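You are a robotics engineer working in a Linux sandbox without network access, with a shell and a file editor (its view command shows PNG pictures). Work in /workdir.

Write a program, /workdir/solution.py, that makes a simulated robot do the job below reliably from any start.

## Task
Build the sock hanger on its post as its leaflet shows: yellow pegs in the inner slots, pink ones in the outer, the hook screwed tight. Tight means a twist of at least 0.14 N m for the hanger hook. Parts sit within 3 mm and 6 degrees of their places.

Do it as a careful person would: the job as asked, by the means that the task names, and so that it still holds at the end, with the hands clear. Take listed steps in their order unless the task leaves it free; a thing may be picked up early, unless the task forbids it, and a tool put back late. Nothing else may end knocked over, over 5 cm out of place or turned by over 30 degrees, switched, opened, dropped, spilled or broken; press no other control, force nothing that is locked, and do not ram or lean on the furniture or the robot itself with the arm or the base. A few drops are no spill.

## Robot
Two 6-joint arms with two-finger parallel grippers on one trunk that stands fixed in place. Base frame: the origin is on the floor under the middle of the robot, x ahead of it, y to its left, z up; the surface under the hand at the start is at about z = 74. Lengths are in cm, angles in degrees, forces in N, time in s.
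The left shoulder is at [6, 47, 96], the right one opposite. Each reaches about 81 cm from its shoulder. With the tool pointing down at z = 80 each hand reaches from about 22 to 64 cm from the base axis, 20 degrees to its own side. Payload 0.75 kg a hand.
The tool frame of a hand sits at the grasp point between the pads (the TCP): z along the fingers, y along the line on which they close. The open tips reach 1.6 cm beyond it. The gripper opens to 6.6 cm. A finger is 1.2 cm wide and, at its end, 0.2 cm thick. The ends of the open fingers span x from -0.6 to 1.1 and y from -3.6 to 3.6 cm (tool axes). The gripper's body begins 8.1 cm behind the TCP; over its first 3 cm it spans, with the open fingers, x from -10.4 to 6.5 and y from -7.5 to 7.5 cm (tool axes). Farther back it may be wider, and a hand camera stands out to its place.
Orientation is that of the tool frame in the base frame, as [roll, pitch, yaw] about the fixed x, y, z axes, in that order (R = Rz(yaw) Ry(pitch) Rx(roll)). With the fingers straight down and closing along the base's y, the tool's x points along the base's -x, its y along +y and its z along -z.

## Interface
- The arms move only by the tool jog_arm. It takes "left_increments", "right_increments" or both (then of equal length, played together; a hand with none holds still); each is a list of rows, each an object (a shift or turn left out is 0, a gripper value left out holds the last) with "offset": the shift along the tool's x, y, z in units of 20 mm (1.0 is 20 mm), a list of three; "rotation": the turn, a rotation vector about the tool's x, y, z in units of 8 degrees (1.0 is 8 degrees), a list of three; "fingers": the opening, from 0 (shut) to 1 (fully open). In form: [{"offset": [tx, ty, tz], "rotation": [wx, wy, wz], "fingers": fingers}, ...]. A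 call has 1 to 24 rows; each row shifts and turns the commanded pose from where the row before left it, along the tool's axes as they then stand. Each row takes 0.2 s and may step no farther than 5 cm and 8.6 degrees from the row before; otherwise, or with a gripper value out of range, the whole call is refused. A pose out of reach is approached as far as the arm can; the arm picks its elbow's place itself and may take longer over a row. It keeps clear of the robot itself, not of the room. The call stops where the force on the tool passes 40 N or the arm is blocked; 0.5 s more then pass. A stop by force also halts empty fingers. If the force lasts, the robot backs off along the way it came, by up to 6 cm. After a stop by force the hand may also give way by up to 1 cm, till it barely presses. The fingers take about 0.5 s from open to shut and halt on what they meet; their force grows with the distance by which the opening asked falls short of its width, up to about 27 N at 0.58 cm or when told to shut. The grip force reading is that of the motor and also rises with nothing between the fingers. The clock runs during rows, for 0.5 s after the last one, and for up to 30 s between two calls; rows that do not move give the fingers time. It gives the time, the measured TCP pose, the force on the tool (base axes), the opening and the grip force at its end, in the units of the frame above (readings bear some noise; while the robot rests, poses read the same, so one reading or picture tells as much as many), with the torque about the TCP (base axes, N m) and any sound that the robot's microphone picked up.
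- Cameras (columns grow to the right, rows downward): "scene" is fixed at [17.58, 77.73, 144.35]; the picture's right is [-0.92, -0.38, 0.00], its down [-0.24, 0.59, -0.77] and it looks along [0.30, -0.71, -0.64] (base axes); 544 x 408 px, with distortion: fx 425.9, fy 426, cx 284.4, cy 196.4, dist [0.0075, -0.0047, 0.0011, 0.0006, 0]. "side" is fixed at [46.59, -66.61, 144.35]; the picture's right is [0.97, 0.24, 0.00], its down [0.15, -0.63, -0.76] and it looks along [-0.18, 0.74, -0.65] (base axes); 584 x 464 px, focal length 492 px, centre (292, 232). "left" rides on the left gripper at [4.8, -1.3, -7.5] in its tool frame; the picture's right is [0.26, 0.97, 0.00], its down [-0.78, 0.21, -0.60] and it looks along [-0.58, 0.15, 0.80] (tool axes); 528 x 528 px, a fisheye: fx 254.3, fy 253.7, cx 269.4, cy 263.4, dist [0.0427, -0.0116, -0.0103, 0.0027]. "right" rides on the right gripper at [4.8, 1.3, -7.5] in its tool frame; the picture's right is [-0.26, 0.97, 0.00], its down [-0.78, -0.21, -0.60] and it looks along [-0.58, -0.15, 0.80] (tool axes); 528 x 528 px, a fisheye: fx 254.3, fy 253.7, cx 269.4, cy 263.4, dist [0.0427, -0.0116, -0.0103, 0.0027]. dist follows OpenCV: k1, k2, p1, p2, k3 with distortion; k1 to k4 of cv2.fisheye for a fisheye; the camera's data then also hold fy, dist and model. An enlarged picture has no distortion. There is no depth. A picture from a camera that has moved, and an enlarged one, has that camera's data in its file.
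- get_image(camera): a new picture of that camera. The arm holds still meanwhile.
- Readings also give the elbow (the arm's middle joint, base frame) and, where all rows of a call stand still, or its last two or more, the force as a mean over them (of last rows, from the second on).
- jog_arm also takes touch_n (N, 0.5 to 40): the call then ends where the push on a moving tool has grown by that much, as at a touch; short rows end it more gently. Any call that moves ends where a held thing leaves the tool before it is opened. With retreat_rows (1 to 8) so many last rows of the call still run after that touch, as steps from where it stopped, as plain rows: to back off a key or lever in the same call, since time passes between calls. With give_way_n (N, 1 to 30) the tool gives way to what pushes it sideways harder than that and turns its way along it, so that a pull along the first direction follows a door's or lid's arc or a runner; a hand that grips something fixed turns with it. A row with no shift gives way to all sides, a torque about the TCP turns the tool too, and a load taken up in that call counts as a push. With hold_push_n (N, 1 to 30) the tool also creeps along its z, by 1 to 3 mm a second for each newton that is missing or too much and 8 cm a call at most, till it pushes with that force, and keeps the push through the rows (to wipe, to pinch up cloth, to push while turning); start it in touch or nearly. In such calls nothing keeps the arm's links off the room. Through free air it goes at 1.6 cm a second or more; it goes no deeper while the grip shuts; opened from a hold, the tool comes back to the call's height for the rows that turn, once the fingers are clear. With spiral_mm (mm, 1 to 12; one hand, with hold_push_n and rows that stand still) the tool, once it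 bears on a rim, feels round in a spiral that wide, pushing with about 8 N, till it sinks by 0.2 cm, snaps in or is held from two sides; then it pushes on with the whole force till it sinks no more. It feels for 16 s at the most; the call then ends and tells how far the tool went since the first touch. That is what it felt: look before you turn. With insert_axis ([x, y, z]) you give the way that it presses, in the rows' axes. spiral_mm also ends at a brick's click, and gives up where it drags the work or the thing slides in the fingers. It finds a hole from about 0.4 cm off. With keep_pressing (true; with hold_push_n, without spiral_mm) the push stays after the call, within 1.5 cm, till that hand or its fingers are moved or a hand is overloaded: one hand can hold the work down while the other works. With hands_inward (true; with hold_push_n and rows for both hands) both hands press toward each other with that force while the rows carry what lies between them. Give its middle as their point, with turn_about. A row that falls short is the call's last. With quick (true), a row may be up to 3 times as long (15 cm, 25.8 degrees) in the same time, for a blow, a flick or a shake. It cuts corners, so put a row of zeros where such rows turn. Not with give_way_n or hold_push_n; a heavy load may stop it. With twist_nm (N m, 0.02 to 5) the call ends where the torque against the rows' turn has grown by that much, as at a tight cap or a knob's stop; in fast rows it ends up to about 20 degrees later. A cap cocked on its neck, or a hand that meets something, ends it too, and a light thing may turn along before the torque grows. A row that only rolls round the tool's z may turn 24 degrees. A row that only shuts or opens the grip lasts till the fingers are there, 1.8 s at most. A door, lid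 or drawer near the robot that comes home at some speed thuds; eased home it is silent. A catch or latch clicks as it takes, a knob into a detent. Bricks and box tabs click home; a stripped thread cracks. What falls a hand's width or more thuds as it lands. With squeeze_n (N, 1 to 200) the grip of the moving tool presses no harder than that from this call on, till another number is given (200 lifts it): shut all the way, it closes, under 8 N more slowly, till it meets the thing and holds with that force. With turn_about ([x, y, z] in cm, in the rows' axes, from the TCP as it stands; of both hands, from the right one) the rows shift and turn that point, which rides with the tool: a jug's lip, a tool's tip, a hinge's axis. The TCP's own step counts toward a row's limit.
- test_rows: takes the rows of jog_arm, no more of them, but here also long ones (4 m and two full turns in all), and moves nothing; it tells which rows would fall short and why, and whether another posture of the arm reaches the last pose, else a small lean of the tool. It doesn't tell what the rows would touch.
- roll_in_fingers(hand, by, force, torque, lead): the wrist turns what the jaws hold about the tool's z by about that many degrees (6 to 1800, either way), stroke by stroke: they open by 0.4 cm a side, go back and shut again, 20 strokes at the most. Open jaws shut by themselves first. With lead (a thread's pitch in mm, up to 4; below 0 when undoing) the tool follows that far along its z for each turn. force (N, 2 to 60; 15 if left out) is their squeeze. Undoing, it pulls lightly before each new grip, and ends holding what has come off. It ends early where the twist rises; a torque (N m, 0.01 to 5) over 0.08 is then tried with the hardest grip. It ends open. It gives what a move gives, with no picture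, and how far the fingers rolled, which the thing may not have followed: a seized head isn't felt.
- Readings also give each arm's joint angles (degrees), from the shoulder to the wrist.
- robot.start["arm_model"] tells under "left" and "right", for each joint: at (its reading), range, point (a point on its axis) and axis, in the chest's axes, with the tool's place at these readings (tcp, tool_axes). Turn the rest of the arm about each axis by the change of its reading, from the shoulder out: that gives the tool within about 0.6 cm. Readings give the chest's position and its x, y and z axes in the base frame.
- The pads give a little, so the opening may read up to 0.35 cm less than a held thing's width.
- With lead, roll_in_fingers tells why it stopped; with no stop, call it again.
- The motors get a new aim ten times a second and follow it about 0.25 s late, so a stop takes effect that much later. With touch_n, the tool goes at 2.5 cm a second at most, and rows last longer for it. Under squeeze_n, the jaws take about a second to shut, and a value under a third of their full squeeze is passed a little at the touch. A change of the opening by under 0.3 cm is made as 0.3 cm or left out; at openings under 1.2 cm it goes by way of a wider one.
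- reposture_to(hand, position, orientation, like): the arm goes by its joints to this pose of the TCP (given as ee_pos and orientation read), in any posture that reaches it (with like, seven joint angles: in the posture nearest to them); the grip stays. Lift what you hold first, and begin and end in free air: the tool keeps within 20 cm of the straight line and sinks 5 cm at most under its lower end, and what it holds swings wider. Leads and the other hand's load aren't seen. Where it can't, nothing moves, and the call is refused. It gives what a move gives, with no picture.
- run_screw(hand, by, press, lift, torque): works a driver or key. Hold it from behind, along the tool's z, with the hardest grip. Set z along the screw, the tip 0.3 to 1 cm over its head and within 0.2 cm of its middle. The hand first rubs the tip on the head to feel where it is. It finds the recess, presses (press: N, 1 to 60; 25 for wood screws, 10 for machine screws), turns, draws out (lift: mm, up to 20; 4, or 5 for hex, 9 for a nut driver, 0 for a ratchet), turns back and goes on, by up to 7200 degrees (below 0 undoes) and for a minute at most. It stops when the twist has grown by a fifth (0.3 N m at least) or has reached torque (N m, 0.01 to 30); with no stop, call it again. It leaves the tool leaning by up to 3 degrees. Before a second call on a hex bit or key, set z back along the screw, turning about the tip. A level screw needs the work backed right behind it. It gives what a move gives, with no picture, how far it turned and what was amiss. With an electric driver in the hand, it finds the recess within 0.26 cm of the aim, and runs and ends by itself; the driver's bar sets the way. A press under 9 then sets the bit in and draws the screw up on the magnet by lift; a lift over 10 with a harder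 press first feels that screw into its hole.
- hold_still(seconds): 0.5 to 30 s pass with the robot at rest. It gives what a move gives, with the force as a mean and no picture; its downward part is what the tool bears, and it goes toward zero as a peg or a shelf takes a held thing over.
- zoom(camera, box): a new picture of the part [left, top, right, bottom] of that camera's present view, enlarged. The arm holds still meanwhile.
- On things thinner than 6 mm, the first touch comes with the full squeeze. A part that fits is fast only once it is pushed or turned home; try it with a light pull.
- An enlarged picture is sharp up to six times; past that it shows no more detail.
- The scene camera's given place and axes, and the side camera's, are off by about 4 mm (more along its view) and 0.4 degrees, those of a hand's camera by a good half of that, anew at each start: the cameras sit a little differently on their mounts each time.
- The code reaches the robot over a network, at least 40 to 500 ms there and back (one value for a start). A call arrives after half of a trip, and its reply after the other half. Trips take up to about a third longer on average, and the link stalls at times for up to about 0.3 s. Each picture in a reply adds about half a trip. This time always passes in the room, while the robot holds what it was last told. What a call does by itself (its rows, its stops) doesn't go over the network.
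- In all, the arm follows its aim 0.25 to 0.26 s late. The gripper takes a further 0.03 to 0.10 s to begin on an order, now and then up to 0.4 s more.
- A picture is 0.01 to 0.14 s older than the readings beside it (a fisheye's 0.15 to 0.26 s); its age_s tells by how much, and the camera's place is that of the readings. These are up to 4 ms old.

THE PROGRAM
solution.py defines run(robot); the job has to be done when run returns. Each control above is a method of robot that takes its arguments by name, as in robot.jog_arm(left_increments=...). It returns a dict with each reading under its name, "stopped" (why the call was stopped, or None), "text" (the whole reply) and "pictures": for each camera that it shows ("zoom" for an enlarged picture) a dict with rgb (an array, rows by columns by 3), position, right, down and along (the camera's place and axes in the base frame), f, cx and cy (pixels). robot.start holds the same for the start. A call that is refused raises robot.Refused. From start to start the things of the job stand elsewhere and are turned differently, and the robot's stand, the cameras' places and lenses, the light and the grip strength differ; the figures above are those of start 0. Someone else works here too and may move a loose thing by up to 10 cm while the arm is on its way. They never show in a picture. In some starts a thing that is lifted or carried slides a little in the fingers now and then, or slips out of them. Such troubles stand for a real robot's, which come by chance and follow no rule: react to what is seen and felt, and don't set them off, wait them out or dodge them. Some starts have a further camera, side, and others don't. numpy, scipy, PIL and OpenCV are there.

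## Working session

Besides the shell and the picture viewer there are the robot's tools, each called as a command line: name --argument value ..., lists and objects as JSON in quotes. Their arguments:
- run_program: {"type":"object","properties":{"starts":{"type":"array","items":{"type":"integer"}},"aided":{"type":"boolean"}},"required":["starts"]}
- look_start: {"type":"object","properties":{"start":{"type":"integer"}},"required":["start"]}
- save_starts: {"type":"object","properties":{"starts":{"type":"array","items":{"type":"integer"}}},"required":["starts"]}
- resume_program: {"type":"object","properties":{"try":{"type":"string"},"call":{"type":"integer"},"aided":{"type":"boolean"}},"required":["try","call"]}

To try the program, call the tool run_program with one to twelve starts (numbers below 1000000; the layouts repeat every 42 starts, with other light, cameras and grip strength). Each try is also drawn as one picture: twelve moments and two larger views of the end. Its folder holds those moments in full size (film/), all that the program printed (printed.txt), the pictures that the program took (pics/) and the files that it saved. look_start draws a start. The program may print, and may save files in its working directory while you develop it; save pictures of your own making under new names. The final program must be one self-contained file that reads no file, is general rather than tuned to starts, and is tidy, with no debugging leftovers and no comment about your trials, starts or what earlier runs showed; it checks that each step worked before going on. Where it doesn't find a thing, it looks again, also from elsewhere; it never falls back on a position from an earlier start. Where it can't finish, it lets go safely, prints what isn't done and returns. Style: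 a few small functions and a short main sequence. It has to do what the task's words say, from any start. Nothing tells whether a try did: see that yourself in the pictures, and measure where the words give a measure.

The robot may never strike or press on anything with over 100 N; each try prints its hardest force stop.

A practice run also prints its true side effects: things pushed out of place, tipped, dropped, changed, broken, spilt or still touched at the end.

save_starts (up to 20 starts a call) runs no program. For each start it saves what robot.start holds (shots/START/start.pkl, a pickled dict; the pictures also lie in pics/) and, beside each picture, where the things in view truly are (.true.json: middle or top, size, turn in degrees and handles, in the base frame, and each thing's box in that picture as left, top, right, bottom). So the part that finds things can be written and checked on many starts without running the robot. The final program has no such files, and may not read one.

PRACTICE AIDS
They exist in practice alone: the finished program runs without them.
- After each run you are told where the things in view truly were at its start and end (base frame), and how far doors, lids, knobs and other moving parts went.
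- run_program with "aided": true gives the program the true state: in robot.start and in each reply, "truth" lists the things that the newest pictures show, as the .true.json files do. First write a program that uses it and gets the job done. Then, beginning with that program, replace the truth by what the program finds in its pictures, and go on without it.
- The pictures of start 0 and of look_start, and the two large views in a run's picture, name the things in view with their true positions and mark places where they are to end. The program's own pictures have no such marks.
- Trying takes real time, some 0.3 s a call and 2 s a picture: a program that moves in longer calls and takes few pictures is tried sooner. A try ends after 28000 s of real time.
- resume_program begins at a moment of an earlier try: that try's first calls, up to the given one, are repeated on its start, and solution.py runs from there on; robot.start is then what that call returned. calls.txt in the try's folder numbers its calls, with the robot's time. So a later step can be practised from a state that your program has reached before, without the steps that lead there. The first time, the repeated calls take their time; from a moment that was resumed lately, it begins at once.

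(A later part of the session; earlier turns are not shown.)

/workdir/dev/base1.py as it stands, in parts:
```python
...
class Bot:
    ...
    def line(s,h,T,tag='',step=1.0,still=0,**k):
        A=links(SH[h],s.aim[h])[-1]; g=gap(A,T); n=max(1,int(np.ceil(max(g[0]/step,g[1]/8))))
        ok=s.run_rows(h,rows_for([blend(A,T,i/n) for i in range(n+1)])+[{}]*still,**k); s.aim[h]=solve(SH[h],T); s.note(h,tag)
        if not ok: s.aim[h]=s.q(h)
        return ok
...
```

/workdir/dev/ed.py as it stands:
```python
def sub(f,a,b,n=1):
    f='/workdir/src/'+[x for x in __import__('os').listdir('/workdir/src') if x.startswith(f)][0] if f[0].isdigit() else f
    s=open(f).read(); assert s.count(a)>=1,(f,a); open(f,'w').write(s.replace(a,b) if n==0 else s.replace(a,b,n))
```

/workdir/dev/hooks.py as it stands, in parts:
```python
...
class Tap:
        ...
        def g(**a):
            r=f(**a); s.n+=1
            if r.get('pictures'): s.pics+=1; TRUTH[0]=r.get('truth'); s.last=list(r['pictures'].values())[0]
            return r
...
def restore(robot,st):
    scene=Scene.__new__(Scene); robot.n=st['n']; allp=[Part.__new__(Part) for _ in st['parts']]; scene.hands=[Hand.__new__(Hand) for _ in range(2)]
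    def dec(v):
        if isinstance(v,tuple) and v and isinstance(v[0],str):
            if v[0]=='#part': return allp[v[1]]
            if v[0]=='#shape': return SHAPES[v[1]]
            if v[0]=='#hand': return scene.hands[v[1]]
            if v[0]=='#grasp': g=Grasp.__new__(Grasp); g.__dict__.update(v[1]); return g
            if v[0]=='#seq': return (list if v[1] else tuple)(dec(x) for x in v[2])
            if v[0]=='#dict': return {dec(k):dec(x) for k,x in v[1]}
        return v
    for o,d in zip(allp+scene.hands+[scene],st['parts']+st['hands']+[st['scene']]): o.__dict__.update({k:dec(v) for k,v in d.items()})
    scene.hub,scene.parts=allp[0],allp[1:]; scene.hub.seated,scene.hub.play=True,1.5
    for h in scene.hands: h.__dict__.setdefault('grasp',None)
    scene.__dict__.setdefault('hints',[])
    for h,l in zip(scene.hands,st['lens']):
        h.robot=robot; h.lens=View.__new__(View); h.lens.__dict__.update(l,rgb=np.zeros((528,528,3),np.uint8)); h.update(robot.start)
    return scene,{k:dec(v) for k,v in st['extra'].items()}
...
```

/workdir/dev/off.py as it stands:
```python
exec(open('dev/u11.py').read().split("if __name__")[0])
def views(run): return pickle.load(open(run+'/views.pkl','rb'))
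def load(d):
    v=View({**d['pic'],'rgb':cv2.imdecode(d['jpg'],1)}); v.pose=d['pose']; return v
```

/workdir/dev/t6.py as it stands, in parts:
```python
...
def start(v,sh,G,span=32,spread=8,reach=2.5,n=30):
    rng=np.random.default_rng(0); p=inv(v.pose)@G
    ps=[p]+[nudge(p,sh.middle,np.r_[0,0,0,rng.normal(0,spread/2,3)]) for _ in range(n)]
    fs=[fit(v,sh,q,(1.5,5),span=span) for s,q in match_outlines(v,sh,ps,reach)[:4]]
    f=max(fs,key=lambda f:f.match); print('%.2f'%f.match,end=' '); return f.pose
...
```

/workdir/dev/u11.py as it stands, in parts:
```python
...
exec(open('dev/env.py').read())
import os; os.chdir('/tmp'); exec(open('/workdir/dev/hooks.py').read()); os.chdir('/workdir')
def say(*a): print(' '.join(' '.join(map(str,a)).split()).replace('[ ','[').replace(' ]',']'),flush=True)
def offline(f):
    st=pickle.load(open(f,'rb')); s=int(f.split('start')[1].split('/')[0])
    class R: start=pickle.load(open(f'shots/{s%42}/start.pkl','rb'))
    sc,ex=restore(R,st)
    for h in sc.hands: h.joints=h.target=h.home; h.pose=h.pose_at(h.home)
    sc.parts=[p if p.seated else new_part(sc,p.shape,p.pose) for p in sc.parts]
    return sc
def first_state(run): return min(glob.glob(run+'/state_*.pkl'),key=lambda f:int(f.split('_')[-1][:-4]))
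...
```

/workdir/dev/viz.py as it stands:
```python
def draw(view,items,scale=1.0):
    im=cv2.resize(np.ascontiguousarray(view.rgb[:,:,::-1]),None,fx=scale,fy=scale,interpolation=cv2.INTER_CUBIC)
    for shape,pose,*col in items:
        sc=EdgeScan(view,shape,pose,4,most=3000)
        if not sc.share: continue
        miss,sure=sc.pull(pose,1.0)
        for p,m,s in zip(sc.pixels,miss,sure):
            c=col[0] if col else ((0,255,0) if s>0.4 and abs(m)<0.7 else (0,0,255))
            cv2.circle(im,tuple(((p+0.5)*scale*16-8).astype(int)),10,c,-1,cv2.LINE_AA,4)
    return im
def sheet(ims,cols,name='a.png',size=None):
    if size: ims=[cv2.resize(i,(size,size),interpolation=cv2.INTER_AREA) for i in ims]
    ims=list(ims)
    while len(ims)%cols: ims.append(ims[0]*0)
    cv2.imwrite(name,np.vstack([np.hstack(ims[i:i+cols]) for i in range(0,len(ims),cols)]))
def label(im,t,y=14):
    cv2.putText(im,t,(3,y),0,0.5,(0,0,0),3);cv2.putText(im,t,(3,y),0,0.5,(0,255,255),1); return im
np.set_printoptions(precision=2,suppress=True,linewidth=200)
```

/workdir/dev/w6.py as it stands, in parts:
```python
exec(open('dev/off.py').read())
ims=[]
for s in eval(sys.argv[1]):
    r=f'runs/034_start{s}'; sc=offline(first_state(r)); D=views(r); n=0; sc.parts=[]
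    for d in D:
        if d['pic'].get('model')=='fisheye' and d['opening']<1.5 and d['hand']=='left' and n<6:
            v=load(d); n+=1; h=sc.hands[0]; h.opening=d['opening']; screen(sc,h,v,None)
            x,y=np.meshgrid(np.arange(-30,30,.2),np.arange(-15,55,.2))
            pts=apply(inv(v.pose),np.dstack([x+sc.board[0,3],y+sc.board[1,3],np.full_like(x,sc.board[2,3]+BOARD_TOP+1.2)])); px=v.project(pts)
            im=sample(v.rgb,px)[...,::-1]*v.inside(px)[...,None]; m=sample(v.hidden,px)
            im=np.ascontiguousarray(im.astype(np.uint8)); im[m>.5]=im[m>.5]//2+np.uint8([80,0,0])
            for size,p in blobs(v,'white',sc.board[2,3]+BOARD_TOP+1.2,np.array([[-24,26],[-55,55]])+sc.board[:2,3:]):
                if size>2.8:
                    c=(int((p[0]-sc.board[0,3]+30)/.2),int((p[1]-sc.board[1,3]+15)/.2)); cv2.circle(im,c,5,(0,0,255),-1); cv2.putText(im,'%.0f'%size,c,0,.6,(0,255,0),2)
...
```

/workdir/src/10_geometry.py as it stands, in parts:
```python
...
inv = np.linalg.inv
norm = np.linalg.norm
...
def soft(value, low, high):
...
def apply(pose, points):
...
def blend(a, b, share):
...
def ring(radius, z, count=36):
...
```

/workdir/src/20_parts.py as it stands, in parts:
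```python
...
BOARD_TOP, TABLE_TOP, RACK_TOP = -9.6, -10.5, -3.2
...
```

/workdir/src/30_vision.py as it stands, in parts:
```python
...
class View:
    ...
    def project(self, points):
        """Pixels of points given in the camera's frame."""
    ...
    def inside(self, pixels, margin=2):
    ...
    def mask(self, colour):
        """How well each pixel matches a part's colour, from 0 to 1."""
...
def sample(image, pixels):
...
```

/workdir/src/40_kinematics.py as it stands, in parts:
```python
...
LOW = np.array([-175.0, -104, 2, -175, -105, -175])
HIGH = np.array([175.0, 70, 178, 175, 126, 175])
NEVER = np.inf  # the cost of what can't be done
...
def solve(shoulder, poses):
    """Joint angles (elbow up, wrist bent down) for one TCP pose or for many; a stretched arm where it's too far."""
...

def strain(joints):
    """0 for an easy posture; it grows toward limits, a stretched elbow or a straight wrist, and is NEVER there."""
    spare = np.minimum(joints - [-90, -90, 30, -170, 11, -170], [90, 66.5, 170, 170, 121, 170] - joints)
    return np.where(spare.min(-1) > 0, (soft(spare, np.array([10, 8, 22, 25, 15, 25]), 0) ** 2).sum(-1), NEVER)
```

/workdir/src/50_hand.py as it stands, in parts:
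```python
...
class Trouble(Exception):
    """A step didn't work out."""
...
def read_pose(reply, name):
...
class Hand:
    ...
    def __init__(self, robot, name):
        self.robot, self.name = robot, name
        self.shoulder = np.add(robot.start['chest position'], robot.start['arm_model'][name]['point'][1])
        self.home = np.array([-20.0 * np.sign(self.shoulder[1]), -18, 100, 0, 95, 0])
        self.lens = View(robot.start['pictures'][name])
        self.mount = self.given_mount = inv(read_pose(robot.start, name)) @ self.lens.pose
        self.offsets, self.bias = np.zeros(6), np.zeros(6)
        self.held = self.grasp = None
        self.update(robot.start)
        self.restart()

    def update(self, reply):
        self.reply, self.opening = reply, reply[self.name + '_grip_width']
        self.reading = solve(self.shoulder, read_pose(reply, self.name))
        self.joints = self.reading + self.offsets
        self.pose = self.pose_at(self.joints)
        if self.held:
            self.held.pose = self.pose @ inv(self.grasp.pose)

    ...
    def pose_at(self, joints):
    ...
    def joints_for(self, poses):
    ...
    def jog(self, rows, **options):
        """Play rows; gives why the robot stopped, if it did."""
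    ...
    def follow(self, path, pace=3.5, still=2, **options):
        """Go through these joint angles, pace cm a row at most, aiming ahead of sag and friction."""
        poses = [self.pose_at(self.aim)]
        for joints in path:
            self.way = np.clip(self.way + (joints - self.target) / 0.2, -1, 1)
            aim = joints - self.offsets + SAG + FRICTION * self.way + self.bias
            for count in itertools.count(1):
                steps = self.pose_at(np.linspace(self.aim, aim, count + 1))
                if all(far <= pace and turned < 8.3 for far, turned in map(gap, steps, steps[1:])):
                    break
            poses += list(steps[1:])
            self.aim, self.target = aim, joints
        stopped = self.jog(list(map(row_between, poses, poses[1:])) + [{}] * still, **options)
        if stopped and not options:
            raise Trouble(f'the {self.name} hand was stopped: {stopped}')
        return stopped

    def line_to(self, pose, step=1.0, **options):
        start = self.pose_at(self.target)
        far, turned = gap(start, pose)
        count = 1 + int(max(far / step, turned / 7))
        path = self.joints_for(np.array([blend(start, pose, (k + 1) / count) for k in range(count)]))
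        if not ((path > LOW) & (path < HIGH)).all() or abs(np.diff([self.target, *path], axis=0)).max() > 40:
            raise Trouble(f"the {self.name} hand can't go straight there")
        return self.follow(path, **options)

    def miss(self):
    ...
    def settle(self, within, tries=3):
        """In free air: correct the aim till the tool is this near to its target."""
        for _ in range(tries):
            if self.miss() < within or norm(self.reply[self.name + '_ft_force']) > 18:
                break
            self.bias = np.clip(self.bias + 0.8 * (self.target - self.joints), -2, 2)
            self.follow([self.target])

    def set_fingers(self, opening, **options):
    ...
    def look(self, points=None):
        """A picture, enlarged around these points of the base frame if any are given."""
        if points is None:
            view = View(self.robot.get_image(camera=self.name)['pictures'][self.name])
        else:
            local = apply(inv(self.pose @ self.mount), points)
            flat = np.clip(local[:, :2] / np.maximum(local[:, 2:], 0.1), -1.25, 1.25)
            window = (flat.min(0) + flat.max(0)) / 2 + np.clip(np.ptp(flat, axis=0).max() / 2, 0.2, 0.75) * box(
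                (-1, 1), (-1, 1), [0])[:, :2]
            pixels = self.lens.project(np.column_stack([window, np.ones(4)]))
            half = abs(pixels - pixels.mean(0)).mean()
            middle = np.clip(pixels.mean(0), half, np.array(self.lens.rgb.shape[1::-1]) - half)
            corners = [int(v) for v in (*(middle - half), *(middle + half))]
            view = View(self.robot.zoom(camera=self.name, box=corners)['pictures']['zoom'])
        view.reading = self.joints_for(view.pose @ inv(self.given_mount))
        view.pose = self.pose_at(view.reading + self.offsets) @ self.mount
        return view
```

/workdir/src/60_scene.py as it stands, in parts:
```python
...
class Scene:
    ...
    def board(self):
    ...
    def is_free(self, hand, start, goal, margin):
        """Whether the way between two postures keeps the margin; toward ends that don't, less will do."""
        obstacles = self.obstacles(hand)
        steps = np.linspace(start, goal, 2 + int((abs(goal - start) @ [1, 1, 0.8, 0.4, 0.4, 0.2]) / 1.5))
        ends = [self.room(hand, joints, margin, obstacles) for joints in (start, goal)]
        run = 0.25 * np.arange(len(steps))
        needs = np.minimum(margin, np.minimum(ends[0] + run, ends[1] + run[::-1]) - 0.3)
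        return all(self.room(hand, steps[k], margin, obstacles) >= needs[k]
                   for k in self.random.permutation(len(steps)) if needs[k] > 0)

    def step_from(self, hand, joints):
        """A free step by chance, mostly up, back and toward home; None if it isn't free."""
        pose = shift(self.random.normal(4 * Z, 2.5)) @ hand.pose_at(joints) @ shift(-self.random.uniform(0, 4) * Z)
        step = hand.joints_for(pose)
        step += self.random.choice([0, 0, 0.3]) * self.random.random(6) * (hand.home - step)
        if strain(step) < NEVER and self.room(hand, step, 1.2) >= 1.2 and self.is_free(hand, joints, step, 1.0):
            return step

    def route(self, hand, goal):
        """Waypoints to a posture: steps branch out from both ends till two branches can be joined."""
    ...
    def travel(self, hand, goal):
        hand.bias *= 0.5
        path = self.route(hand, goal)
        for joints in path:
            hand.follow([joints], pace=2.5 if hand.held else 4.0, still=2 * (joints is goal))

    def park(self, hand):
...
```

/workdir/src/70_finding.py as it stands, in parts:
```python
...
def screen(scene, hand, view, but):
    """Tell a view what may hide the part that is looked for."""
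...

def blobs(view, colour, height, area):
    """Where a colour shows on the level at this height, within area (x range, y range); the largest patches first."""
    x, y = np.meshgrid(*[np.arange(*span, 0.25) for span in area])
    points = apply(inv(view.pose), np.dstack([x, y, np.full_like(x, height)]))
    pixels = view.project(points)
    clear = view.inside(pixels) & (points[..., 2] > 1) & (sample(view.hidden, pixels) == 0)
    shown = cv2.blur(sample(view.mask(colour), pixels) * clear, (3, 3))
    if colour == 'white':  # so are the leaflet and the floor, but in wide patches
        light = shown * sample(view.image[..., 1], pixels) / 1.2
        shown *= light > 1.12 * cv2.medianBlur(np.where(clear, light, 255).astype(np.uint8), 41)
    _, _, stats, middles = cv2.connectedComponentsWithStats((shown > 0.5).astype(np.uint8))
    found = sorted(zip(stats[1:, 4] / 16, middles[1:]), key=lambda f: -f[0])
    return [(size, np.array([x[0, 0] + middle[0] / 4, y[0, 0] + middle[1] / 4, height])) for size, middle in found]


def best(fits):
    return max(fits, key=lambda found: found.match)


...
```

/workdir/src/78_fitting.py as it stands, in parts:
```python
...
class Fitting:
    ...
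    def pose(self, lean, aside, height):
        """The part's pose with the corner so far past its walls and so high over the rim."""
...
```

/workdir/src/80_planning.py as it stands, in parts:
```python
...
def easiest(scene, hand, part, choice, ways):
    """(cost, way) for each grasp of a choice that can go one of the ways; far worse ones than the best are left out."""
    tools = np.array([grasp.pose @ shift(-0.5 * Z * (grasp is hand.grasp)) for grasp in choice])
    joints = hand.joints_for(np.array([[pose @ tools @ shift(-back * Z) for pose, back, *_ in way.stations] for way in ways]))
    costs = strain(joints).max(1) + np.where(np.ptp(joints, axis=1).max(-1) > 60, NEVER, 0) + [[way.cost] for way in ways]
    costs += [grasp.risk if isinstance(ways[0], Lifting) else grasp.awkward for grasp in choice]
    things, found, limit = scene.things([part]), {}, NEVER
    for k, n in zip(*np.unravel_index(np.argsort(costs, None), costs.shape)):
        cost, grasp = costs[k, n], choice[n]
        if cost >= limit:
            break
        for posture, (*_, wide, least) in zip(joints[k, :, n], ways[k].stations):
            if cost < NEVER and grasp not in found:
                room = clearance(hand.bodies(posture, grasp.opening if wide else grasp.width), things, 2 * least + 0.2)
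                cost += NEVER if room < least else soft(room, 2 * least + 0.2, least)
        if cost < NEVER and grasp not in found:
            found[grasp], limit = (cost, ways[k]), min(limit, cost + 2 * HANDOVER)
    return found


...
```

```bash
cd /workdir && cat > /tmp/e1.py <<'EOF'
exec(open('/workdir/dev/ed.py').read())
sub('40', '''def strain(joints):
    """0 for an easy posture; it grows toward limits, a stretched elbow or a straight wrist, and is NEVER there."""
    spare = np.minimum(joints - [-90, -90, 30, -170, 11, -170], [90, 66.5, 170, 170, 121, 170] - joints)
    return np.where(spare.min(-1) > 0, (soft(spare, np.array([10, 8, 22, 25, 15, 25]), 0) ** 2).sum(-1), NEVER)
''', '''def like(joints, other):
    """The same postures, with the wrist turned over where that is nearer to the other joint angles."""
    both = np.stack([joints, joints * [1, 1, 1, 1, -1, 1] + [0, 0, 0, 180, 0, 180]])
    apart = (both - other + 180) % 360 - 180
    return other + np.where((abs(apart[0]) - abs(apart[1])).sum(-1, keepdims=True) <= 0, *apart)


def strain(joints):
    """0 for an easy posture; it grows toward a straight wrist, a stretched elbow and limits, and is NEVER there."""
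    spare = np.minimum(joints - [-90, -90, 30, -170, -100, -170], [90, 66.5, 170, 170, 121, 170] - joints)
    near = (soft(spare, np.array([10, 8, 22, 25, 15, 25]), 0) ** 2).sum(-1) + 5 * soft(abs(joints[..., 4]), 26, 0) ** 3
    return np.where(spare.min(-1) > 0, near, NEVER)
''')
sub('50', '''        self.home = np.array([-20.0 * np.sign(self.shoulder[1]), -18, 100, 0, 95, 0])
''', '''        self.sense = -np.sign(self.shoulder[1])  # in which the robot counts the joints that roll
        self.home = np.array([20 * self.sense, -18, 100, 0, 95, 0])
''')
sub('50', '''        self.reading = solve(self.shoulder, read_pose(reply, self.name))
''', '''        told = np.delete(reply[self.name + '_joint angles'], 2) * [self.sense, 1, 1, self.sense, 1, self.sense]
        self.reading = like(solve(self.shoulder, read_pose(reply, self.name)), told)
''')
sub('50', '''            for count in itertools.count(1):
''', '''            for count in itertools.count(1 + int(abs(aim - self.aim).max() / 15)):
''')
sub('50', '''        stopped = self.jog(list(map(row_between, poses, poses[1:])) + [{}] * still, **options)
''', '''        stopped = self.jog(list(map(row_between, poses, poses[1:])) + [{}] * still, **options)
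        self.aim, self.target = like(self.aim, self.reading), like(self.target, self.joints)
''')
sub('50', '''        path = self.joints_for(np.array([blend(start, pose, (k + 1) / count) for k in range(count)]))
        if not ((path > LOW) & (path < HIGH)).all() or abs(np.diff([self.target, *path], axis=0)).max() > 40:
            raise Trouble(f"the {self.name} hand can't go straight there")
        return self.follow(path, **options)
''', '''        path = [self.target]
        for k in range(count):
            path.append(like(self.joints_for(blend(start, pose, (k + 1) / count)), path[-1]))
        if not ((path[1:] > LOW) & (path[1:] < HIGH)).all():
            raise Trouble(f"the {self.name} hand can't go straight there")
        return self.follow(path[1:], **options)
''')
sub('50', '''            self.bias = np.clip(self.bias + 0.8 * (self.target - self.joints), -2, 2)
            self.follow([self.target])
''', '''            goal, short, self.target = self.target, self.target - self.joints, self.joints
            self.bias = np.clip(self.bias + 0.8 * short * (self.way * short > 0), -2, 2)
            self.follow([goal])
''')
sub('50', '''        view.reading = self.joints_for(view.pose @ inv(self.given_mount))
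''', '''        view.reading = like(self.joints_for(view.pose @ inv(self.given_mount)), self.reading)
''')
sub('60', '''        run = 0.25 * np.arange(len(steps))
        needs = np.minimum(margin, np.minimum(ends[0] + run, ends[1] + run[::-1]) - 0.3)
''', '''        marks = hand.pose_at(steps) @ [[0, 0, 0], [0, 8, -8], [1.6, -8, -8], [1, 1, 1]]
        run = 0.17 * np.cumsum(norm(np.diff(marks, axis=0, prepend=marks[:1]), axis=1).max(1))
        needs = np.minimum(margin, np.minimum(ends[0] + run, ends[1] + run[-1] - run) - 0.3)
''')
sub('60', '''        step = hand.joints_for(pose)
''', '''        step = like(hand.joints_for(pose), joints)
''')
sub('60', '''        path = self.route(hand, goal)
        for joints in path:
            hand.follow([joints], pace=2.5 if hand.held else 4.0, still=2 * (joints is goal))
''', '''        for joints in self.route(hand, goal):
            hand.follow([joints], pace=2.5 if hand.held else 4.0, still=2 * (joints is goal))
            if joints is not goal and abs(hand.target - joints).max() > 90:
                raise Trouble(f'the {hand.name} wrist has turned over')
''')
sub('80', '''    costs = strain(joints).max(1) + np.where(np.ptp(joints, axis=1).max(-1) > 60, NEVER, 0) + [[way.cost] for way in ways]
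''', '''    swing = np.ptp(joints, axis=1).max(-1)
    costs = strain(joints).max(1) + np.where(swing > 170, NEVER, 5 * soft(swing, 50, 150)) + [[way.cost] for way in ways]
''')
EOF
python /tmp/e1.py; python - <<'EOF'
import pickle
s=pickle.load(open('/workdir/shots/0/start.pkl','rb')); print({k:v for k,v in s.items() if k not in('pictures','text','arm_model')}); print(s['arm_model']['left'])
EOF
cat dev/w5.py; cat dev/env.py
```

```text
{'stopped': None, 't': 0.0, 'left_ee_pos': [28.11, 6.56, 105.54], 'left_orientation': [179.3, -0.4, 179.8], 'left_ft_force': [-0.4, -0.9, 0.9], 'left_moment': [0.03, 0.02, 0.01], 'left_grip_width': 6.61, 'left_grip_force': 0.1, 'left_joint angles': [61.3, 21.8, 0.0, 60.7, 0.1, 98.3, 61.1], 'left_elbow': [13.99, 32.41, 121.6], 'right_ee_pos': [31.16, -16.59, 110.35], 'right_orientation': [-179.5, -0.5, -179.8], 'right_ft_force': [0.8, 0.5, -0.3], 'right_moment': [0.02, 0.0, 0.0], 'right_grip_width': 6.61, 'right_grip_force': 0.1, 'right_joint angles': [50.4, 8.3, 0.0, 71.1, 0.1, 101.3, 50.2], 'right_elbow': [12.5, -39.08, 124.79], 'chest position': [0.0, 0.0, 96.0], 'chest axes': [[1.0, 0.0004, 0.0], [-0.0004, 1.0, 0.0], [0.0, 0.0, 1.0]]}
{'at': [61.32, 21.82, 0.0, 60.74, 0.06, 98.34, 61.08], 'range': [[-175.0, 175.0], [-104.0, 70.0], [0.0, 0.0], [2.0, 178.0], [-175.0, 175.0], [-105.0, 126.0], [-175.0, 175.0]], 'point': [[6.0, 47.0, -4.81], [6.0, 47.0, 0.0], [6.0, 47.0, 0.0], [14.0, 32.37, 25.64], [23.52, 14.97, 28.23], [28.28, 6.27, 29.53], [28.19, 6.41, 19.05]], 'axis': [[0.0, 0.0, -1.0], [0.8773, 0.4799, 0.0], [0.0, 0.0, 0.0], [0.8773, 0.4799, 0.0], [-0.4759, 0.8699, -0.1296], [0.8774, 0.4798, -0.001], [0.0083, -0.0131, 0.9999]], 'slides': [False, False, False, False, False, False, False], 'tcp': [28.12, 6.53, 9.56], 'tool_axes': [[-1.0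, 0.0034, 0.0076], [0.0035, 0.9999, 0.0131], [-0.0075, 0.0131, -0.9999]]}
import re,glob,numpy as np,sys
pat=re.compile(r'\s*([\d.]+) ([lr]) (\d+) .*?q \[([^\]]*)\] p \[([^\]]*)\] err \[([^\]]*)\] lag \[([^\]]*)\] F \[([^\]]*)\].* w ([\d.]+)')
A=lambda s:np.array(s.replace(',',' ').split(),float)
seqs=[]; fin=[]
for f in sorted(glob.glob(sys.argv[1]+'/log.txt')):
    rows=[(float(m[1]),m[2],int(m[3]),A(m[4]),A(m[6]),A(m[7]),float(m[9])) for l in open(f) if (m:=pat.match(l))]
    for i,r in enumerate(rows):
        if r[2]==1 and i and rows[i-1][1]==r[1] and rows[i-1][6]-r[6]>0.5 and rows[i-1][2]>1:
            k=i-1
            while rows[k][2]==3 and i-k<4: k-=1
            e=[np.linalg.norm(x[4]) for x in rows[k:i]]; seqs.append(e); fin.append(e[-1])
fin=np.array(fin); print(len(fin),np.percentile(fin,[50,75,90,95,99,100]).round(2))
for n in range(1,5):
    s=np.array([e for e in seqs if len(e)==n]); 
    if len(s): print(n,len(s),s.mean(0).round(2))
print([np.round(e,2).tolist() for e in seqs if e[-1]>0.35])
exec(open('dev/env.py').read())
n=0
for f in sorted(glob.glob(sys.argv[1]+'/log.txt')):
    rows=[(float(m[1]),m[2],int(m[3]),A(m[4]),A(m[6]),A(m[7]),float(m[9])) for l in open(f) if (m:=pat.match(l))]
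    for i,r in enumerate(rows):
        if r[2]==1 and i>4 and rows[i-1][1]==r[1] and rows[i-1][6]-r[6]>0.5 and all(x[2]==3 for x in rows[i-3:i]) and norm(rows[i-1][4])>0.33:
            print(f.split('/')[1],r[0],r[3])
            sh=np.array([6,47 if r[1]=='l' else -47,96.]); q=r[3]
            J=np.column_stack([(links(sh,q+0.01*e)[-1]-links(sh,q)[-1])[:3,3]/0.01 for e in np.eye(6)])
            print('   cm/deg',norm(J,axis=0))
            for x in rows[i-4:i]: print('   err',x[4],'lag',x[5],'q3err',np.linalg.solve(J[:,:3],x[4]))
import glob,pickle,time,json,sys
for f in sorted(glob.glob('src/*.py'))+['dev/viz.py']: exec(compile(open(f).read(),f,'exec'))
def P(r,h):
    T=shift(r[h+'_ee_pos']); T[:3,:3]=Rotation.from_euler('xyz',r[h+'_orientation'],degrees=True).as_matrix(); return T
```

```bash
cd /workdir && cat > dev/w7.py <<'EOF'
exec(open('dev/off.py').read())
good,bad=[],[]
for s in (0,2,5,8,10,17,21,24,26,40):
    r=f'runs/034_start{s}'; sc=offline(first_state(r)); D=views(r); sc.parts=[]; n=0
    for d in D:
        if d['pic'].get('model')=='fisheye' and d['opening']<1.5 and n<10:
            v=load(d); n+=1; h=sc.hands[d['hand']=='right']; h.opening=d['opening']; screen(sc,h,v,None)
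            arms=[t for t in d['truth'] if t['name']=='hanger arm']
            for size,p in blobs(v,'white',sc.board[2,3]+BOARD_TOP+1.2,np.array([[-24,26],[-55,55]])+sc.board[:2,3:]):
                if size>2.8 and norm((p-v.pose[:3,3])[:2])<27:
                    dist=min([norm((p-t['centre'])[:2]) for t in arms]+[99])
                    q=apply(inv(sc.board),p)
                    (good if dist<3.5 else bad).append((s,round(size),round(q[0]),round(q[1]),round(dist)))
print('good',sorted(g[1] for g in good))
print('small good',[g for g in good if g[1]<14])
print('bad n',len(bad)); 
for name,sel in (('floor',lambda b:b[2]<-18),('leaflet',lambda b:b[2]>17),('rest',lambda b:-18<=b[2]<=17)): print(name,sorted(b[1] for b in bad if sel(b)))
print([b for b in bad if -18<=b[2]<=17 and b[1]>8])
EOF
python dev/w7.py
```

```text
Traceback (most recent call last):
  File "/workdir/dev/w7.py", line 4, in <module>
    r=f'runs/034_start{s}'; sc=offline(first_state(r)); D=views(r); sc.parts=[]; n=0
                               ~~~~~~~^^^^^^^^^^^^^^^^
  File "<string>", line 8, in offline
  File "<string>", line 78, in restore
  File "src/50_hand.py", line 49, in update
    told = np.delete(reply[self.name + '_joint angles'], 2) * [self.sense, 1, 1, self.sense, 1, self.sense]
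                                                               ^^^^^^^^^^
AttributeError: 'Hand' object has no attribute 'sense'. Did you mean: 'lens'?
```

```bash
cd /workdir && python - <<'EOF'
exec(open('/workdir/dev/ed.py').read())
sub('dev/hooks.py',"    for h in scene.hands: h.__dict__.setdefault('grasp',None)\n","    for h in scene.hands: h.__dict__.setdefault('grasp',None); h.sense=-np.sign(h.shoulder[1])\n")
EOF
python dev/w7.py
```

```text
good [3, 8, 9, 13, 17, 17, 18, 18, 18, 19, 20, 20, 21, 21, 21, 21, 22, 22, 22, 23, 24, 24, 25, 25, 26, 26, 27, 27, 27, 28, 28, 29, 29, 29, 29, 30, 30, 30, 30, 31, 31, 31, 31, 31, 31, 32, 32, 32, 32, 32, 33, 33, 33, 33, 33, 33, 34, 34, 34, 34, 34, 35, 35, 35, 35, 35, 35, 35, 35, 36, 36, 36, 36, 36, 37, 37, 37, 38, 38, 38, 38, 38, 38, 38, 38, 39, 39, 39, 39, 39, 39, 40, 40, 40, 40, 40, 40, 40, 40, 42, 42, 42, 42, 42, 42, 42, 43, 43, 44, 44, 44, 44, 45, 46, 46, 52, 54, 56, 58, 69, 206]
small good [(0, 9, -10, 32, 3), (2, 8, -17, 31, 3), (5, 13, 13, 39, 1), (40, 3, -4, 33, 3)]
bad n 259
floor [3, 3, 3, 4, 4, 4, 4, 5, 5, 5, 6, 6, 6, 6, 6, 6, 6, 6, 6, 6, 6, 7, 7, 7, 7, 7, 7, 7, 7, 8, 8, 8, 9, 9, 9, 9, 10, 10, 10, 10, 10, 10, 10, 10, 10, 11, 11, 11, 11, 11, 12, 12, 12, 12, 12, 13, 13, 13, 13, 13, 13, 13, 13, 13, 14, 14, 14, 14, 14, 14, 15, 15, 15, 15, 15, 15, 16, 17, 17, 17, 17, 17, 17, 17, 17, 18, 18, 18, 18, 19, 19, 19, 19, 19, 19, 20, 20, 20, 20, 20, 20, 20, 21, 21, 21, 21, 21, 22, 22, 22, 22, 22, 22, 22, 22, 23, 23, 23, 23, 23, 24, 24, 24, 24, 24, 25, 25, 25, 25, 26, 26, 27, 27, 27, 27, 28, 28, 29, 30, 30, 31, 32, 34, 36, 36, 36, 37, 39, 39, 42, 43, 46, 50, 51, 53, 56, 57, 57, 60, 63, 66, 67, 67, 69, 70, 74, 74, 78]
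leaflet [3, 5, 5, 10, 12, 19, 19, 22, 28, 29, 51]
rest [3, 3, 3, 3, 3, 3, 3, 3, 3, 3, 3, 3, 3, 3, 4, 4, 4, 4, 4, 4, 4, 4, 4, 4, 4, 4, 4, 4, 4, 4, 5, 5, 5, 6, 6, 6, 6, 7, 7, 8, 8, 9, 9, 9, 10, 10, 10, 11, 11, 11, 11, 11, 12, 13, 14, 14, 14, 14, 15, 16, 18, 18, 19, 20, 21, 21, 22, 22, 25, 33, 38, 41, 65, 68, 68, 70, 74, 77, 88, 92]
[(0, 12, -2, 10, 5), (0, 14, -2, 9, 4), (2, 15, -7, 41, 11), (5, 13, 5, 29, 5), (5, 41, -13, 35, 11), (5, 14, -9, 27, 6), (5, 11, 5, 31, 6), (5, 10, 16, 44, 5), (5, 14, -11, 35, 9), (5, 14, -14, 29, 10), (5, 11, -5, 4, 5), (8, 25, 7, 11, 4), (8, 18, 7, 11, 4), (10, 11, -7, 40, 4), (10, 9, 11, 23, 6), (10, 11, -11, 8, 5), (10, 18, 13, 24, 4), (17, 33, -15, 23, 11), (17, 21, -12, 35, 9), (17, 70, -8, 34, 5), (17, 20, -11, 16, 5), (17, 88, -12, 27, 9), (17, 16, -9, 5, 5), (17, 92, -11, 22, 7), (17, 9, -7, 25, 7), (17, 19, -6, 34, 4), (17, 22, -8, 6, 4), (21, 10, 14, 38, 6), (21, 10, -18, 29, 5), (21, 22, 5, 14, 4), (21, 21, 14, 35, 4), (24, 11, -10, 15, 4), (24, 68, -9, 19, 7), (26, 9, -5, 33, 5), (40, 77, -12, 17, 4), (40, 74, -1, 38, 8), (40, 38, -6, 36, 4), (40, 65, -1, 38, 8), (40, 68, -12, 16, 4)]
```

```bash
cd /workdir && python dev/w6.py "(17,40,24,5)" && python -c "
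from PIL import Image; print(Image.open('/workdir/a.png').size)"
```

```text
(1800, 1400)
```

View /workdir/a.png

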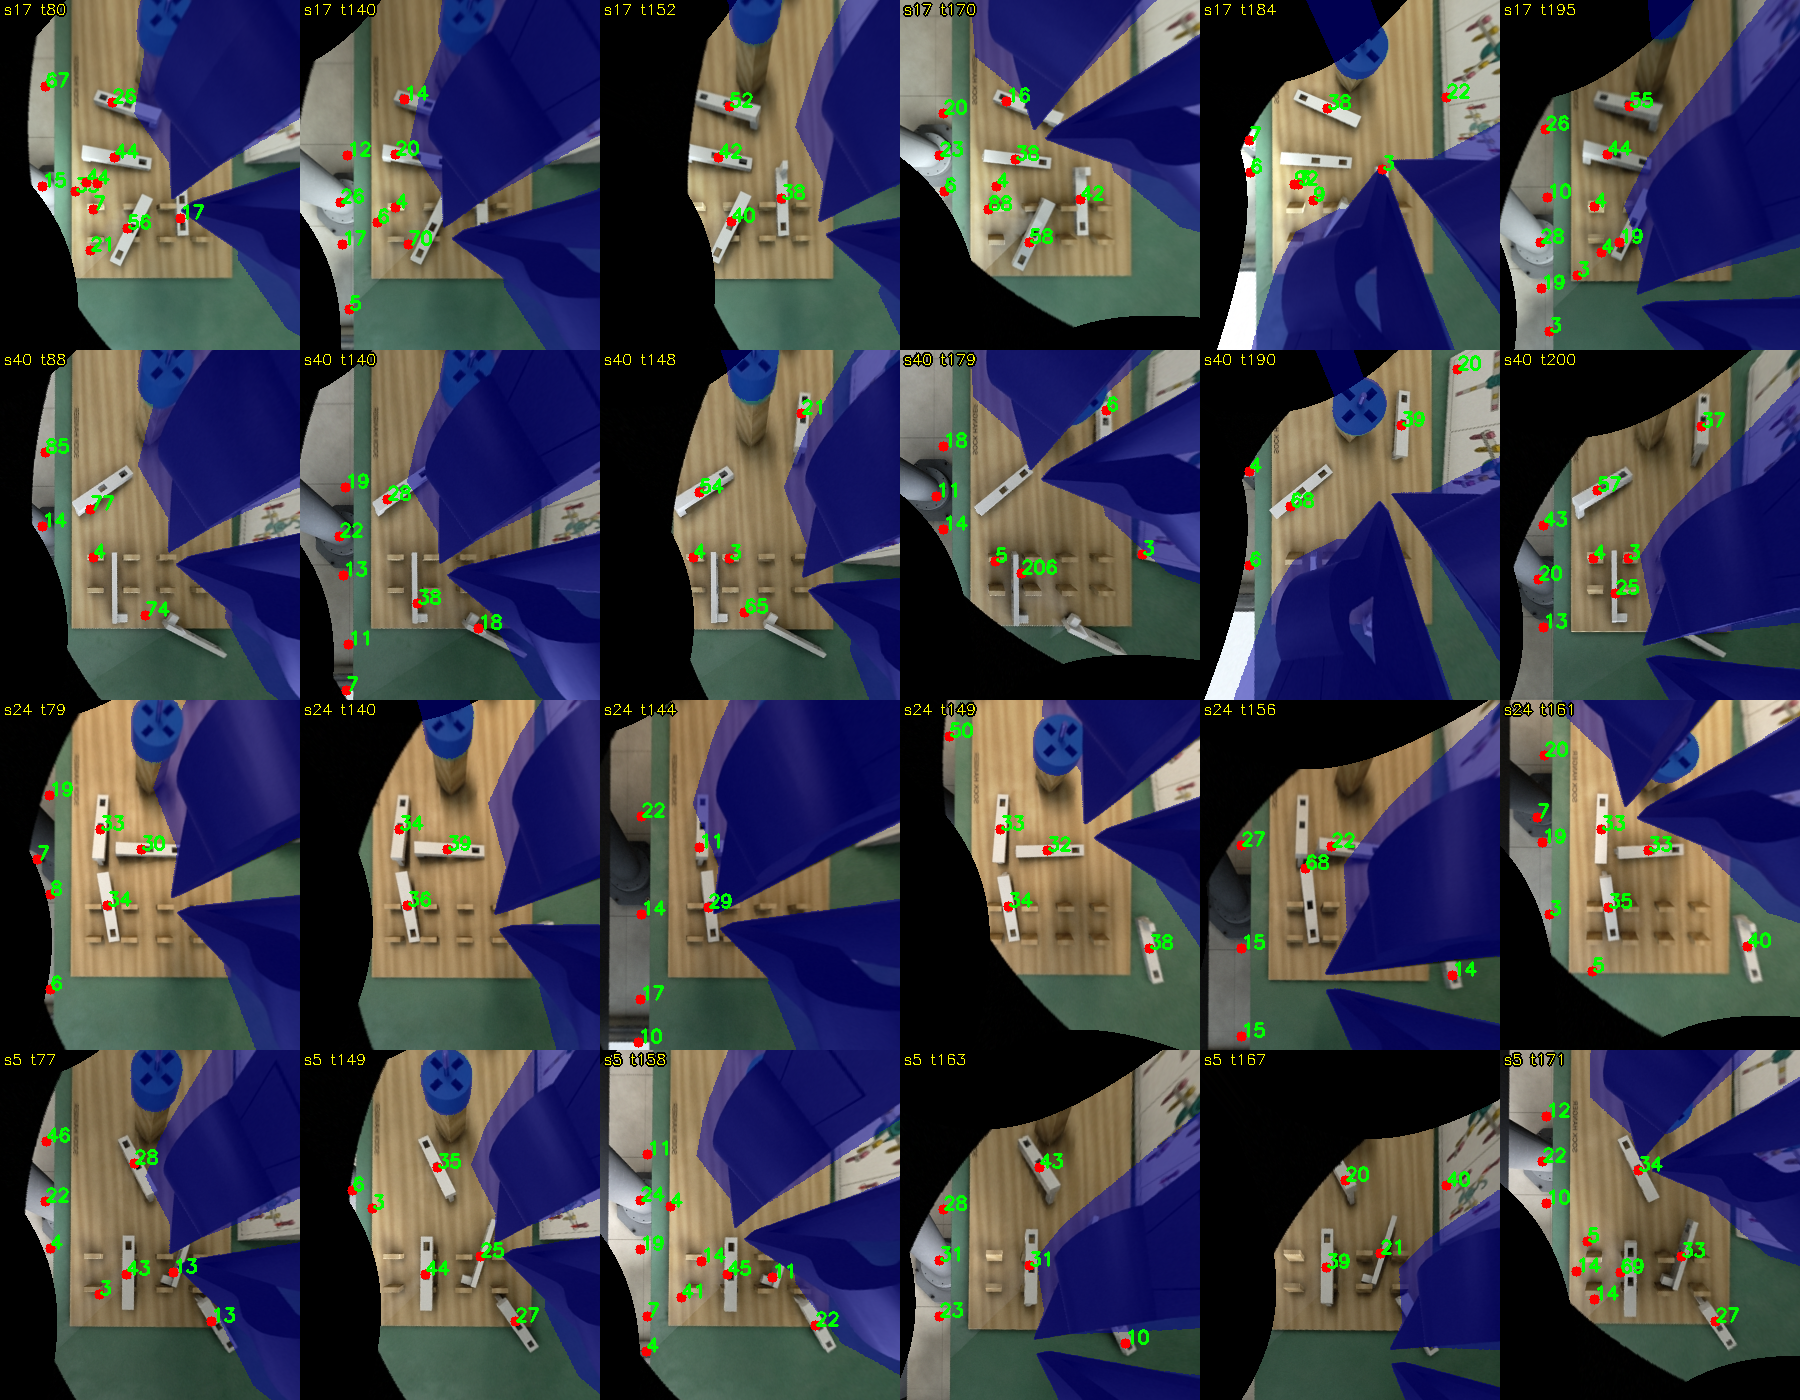

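```bash
cd /workdir && cat > /tmp/e2.py <<'EOF'
exec(open('/workdir/dev/ed.py').read())
s=open('/workdir/src/70_finding.py').read()
a=s.index('def blobs('); b=s.index('def best(')
s=s[:a]+'''def overhead(view, height, area):
    """Points 0.25 cm apart at this height within area (x range, y range), their pixels, and which are in plain view."""
    x, y = np.meshgrid(*[np.arange(*span, 0.25) for span in area])
    points = np.dstack([x, y, np.full_like(x, height)])
    local = apply(inv(view.pose), points)
    pixels = view.project(local)
    return points, pixels, (view.inside(pixels) & (local[..., 2] > 1) & (sample(view.hidden, pixels) == 0)).astype(float)


def blobs(view, shape, height, area):
    """The middles of the patches of a part's colour, the largest first."""
    points, pixels, clear = overhead(view, height, area)
    shown = cv2.blur(sample(view.mask(shape.colour), pixels) * clear, (3, 3))
    _, labels, stats, _ = cv2.connectedComponentsWithStats((shown > 0.5).astype(np.uint8))
    return [points[labels == k].mean(0) for k in np.argsort(-stats[:, 4]) if k and stats[k, 4] > 6 * shape.size]


def bars(view, shape, height, area):
    """The middles of white bars that stand out from what is beside them, the plainest first."""
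    points, pixels, clear = overhead(view, height, area)
    layers = np.dstack([sample(np.log(view.image[..., 2]), pixels), sample(view.mask(shape.colour), pixels), clear])
    scores = np.zeros_like(clear)
    for way in ring(1, 0, 36)[:18, :2]:
        kernel = cv2.line(np.zeros((61, 61)), *[(30 + side * 27 * way).round().astype(int) for side in (-1, 1)], 1, 2)
        sums = cv2.filter2D(layers * clear[..., None], -1, kernel / kernel.sum(), borderType=cv2.BORDER_CONSTANT)
        blue = sums[..., 0] / (sums[..., 2] + 1e-6)
        steps = [np.minimum(blue - np.roll(blue, (side * 10 * way * [1, -1]).round().astype(int), (0, 1)), 1) for side in (-1, 1)]
        scores = np.maximum(scores, (0.8 * np.minimum(*steps) + 0.2 * np.maximum(*steps)) * sums[..., 1] * (sums[..., 2] > 0.75))
    peaks = (scores > 0.15) & (scores == cv2.dilate(scores, np.ones((25, 25))))
    return list(points[peaks][np.argsort(-scores[peaks])]), sorted(scores[peaks])[::-1]


'''+s[b:]
open('/workdir/src/70_finding.py','w').write(s)
EOF
python /tmp/e2.py; cat > dev/w7.py <<'EOF'
exec(open('dev/off.py').read())
good,bad,missed=[],[],[]; t0=time.time(); nv=0
for s in (0,2,5,8,10,17,21,24,26,40):
    r=f'runs/034_start{s}'; sc=offline(first_state(r)); D=views(r); sc.parts=[]; n=0
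    for d in D:
        if d['pic'].get('model')=='fisheye' and d['opening']<1.5 and n<10:
            v=load(d); n+=1; nv+=1; h=sc.hands[d['hand']=='right']; h.opening=d['opening']; screen(sc,h,v,None)
            arms=[t for t in d['truth'] if t['name']=='hanger arm']; hit=set()
            for p,size in zip(*bars(v,ARM,sc.board[2,3]+BOARD_TOP+1.2,np.array([[-27,29],[-55,55]])+sc.board[:2,3:])):
                if norm((p-v.pose[:3,3])[:2])<27:
                    ds=[norm((p-t['centre'])[:2]) for t in arms]+[99]; dist=min(ds)
                    q=apply(inv(sc.board),p)
                    (good if dist<3.5 else bad).append((s,round(100*size),round(q[0]),round(q[1]),round(dist)))
                    if dist<3.5: hit.add(np.argmin(ds))
            for k,t in enumerate(arms):
                c=np.array(t['centre']); w=np.array([np.cos(np.radians(t['yaw'])),np.sin(np.radians(t['yaw'])),0])
                px=v.project(apply(inv(v.pose),c+np.linspace(-7,7,15)[:,None]*w))
                if k not in hit and v.inside(px).all() and not sample(v.hidden,px[None]).any() and norm((c-v.pose[:3,3])[:2])<25: missed.append((s,d['t'],apply(inv(sc.board),c).round()))
print('views',nv,'cpu',(time.time()-t0)/nv)
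print('good',sorted(g[1] for g in good))
print('bad n',len(bad)); 
for name,sel in (('floor',lambda b:b[2]<-18),('leaflet',lambda b:b[2]>17),('rest',lambda b:-18<=b[2]<=17)): print(name,sorted(b[1] for b in bad if sel(b)))
print([b for b in bad if -18<=b[2]<=17 and b[1]>25]); print('missed',missed)
EOF
python dev/w7.py
```

```text
views 100 cpu 0.344226713180542
good [18, 27, 29, 29, 30, 32, 34, 34, 36, 36, 36, 36, 36, 36, 38, 38, 38, 38, 38, 39, 40, 41, 43, 44, 44, 44, 44, 45, 45, 46, 46, 46, 46, 50, 50, 50, 51, 51, 52, 52, 53, 53, 54, 54, 54, 54, 54, 55, 55, 55, 55, 55, 55, 55, 56, 56, 56, 57, 57, 57, 58, 58, 58, 58, 59, 59, 59, 59, 60, 60, 60, 60, 61, 61, 61, 61, 61, 62, 62, 62, 62, 63, 63, 64, 64, 64, 64, 65, 65, 65, 65, 65, 65, 65, 66, 66, 66, 66, 67, 68, 68, 68, 68, 70, 70, 70, 70, 71, 71, 71, 71, 71, 72, 72, 72, 72, 72, 73, 74, 74, 74, 74, 75, 75, 75, 75, 76, 77, 77, 78, 79, 80, 80, 80, 80, 82, 82, 84, 84, 90, 90, 92]
bad n 256
floor [16, 16, 16, 16, 16, 16, 16, 16, 17, 17, 17, 17, 17, 18, 19, 19, 20, 20, 20, 20, 20, 21, 21, 21, 21, 21, 22, 22, 23, 23, 23, 23, 23, 24, 24, 24, 24, 24, 24, 25, 25, 25, 25, 25, 25, 26, 26, 26, 26, 26, 26, 27, 27, 27, 27, 27, 27, 27, 27, 27, 27, 28, 28, 28, 28, 29, 29, 29, 29, 29, 29, 29, 29, 29, 29, 30, 30, 30, 30, 30, 30, 30, 30, 31, 31, 31, 31, 31, 31, 31, 32, 32, 32, 32, 32, 32, 33, 33, 33, 33, 33, 33, 33, 33, 33, 33, 34, 34, 34, 34, 34, 34, 34, 35, 35, 35, 35, 35, 35, 35, 35, 36, 36, 36, 36, 37, 37, 37, 37, 38, 38, 38, 38, 38, 38, 38, 38, 38, 39, 39, 39, 39, 39, 40, 40, 40, 40, 41, 41, 41, 42, 42, 42, 43, 43, 43, 43, 44, 44, 44, 44, 45, 45, 45, 45, 45, 45, 46, 47, 48, 48, 48, 48, 49, 49, 49, 49, 50, 51, 51, 51, 52, 52, 53, 53, 53, 54, 55, 55, 56, 56, 56, 57, 58, 58, 59, 60, 61, 64, 77, 79, 85, 93]
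leaflet [15, 16, 16, 19, 20, 22, 22, 22, 22, 22, 23, 24, 25, 26, 26, 26, 27, 30, 33, 35, 44, 50]
rest [16, 17, 17, 20, 21, 21, 21, 21, 23, 23, 24, 25, 25, 28, 30, 31, 32, 32, 34, 35, 37, 37, 41, 45, 50, 52, 53, 55, 55, 58, 59]
[(2, 28, -18, 30, 5), (5, 34, 6, 28, 4), (5, 41, 10, 37, 4), (10, 30, 14, 24, 4), (17, 32, -14, 32, 10), (21, 35, 1, 12, 8), (21, 37, 0, 13, 8), (24, 50, -10, 18, 8), (24, 53, -10, 18, 8), (24, 59, -8, 18, 8), (24, 52, -9, 19, 7), (24, 55, -9, 18, 8), (24, 37, -4, 14, 4), (24, 58, -9, 19, 7), (24, 45, -7, 30, 4), (26, 55, -18, 31, 4), (40, 32, -14, 30, 8), (40, 31, -1, 40, 9)]
missed [(21, 172.0, array([-20.,  33.,  -9.])), (24, 168.1, array([-8., 26., -9.])), (26, 70.6, array([-14.,  32.,  -9.]))]
```

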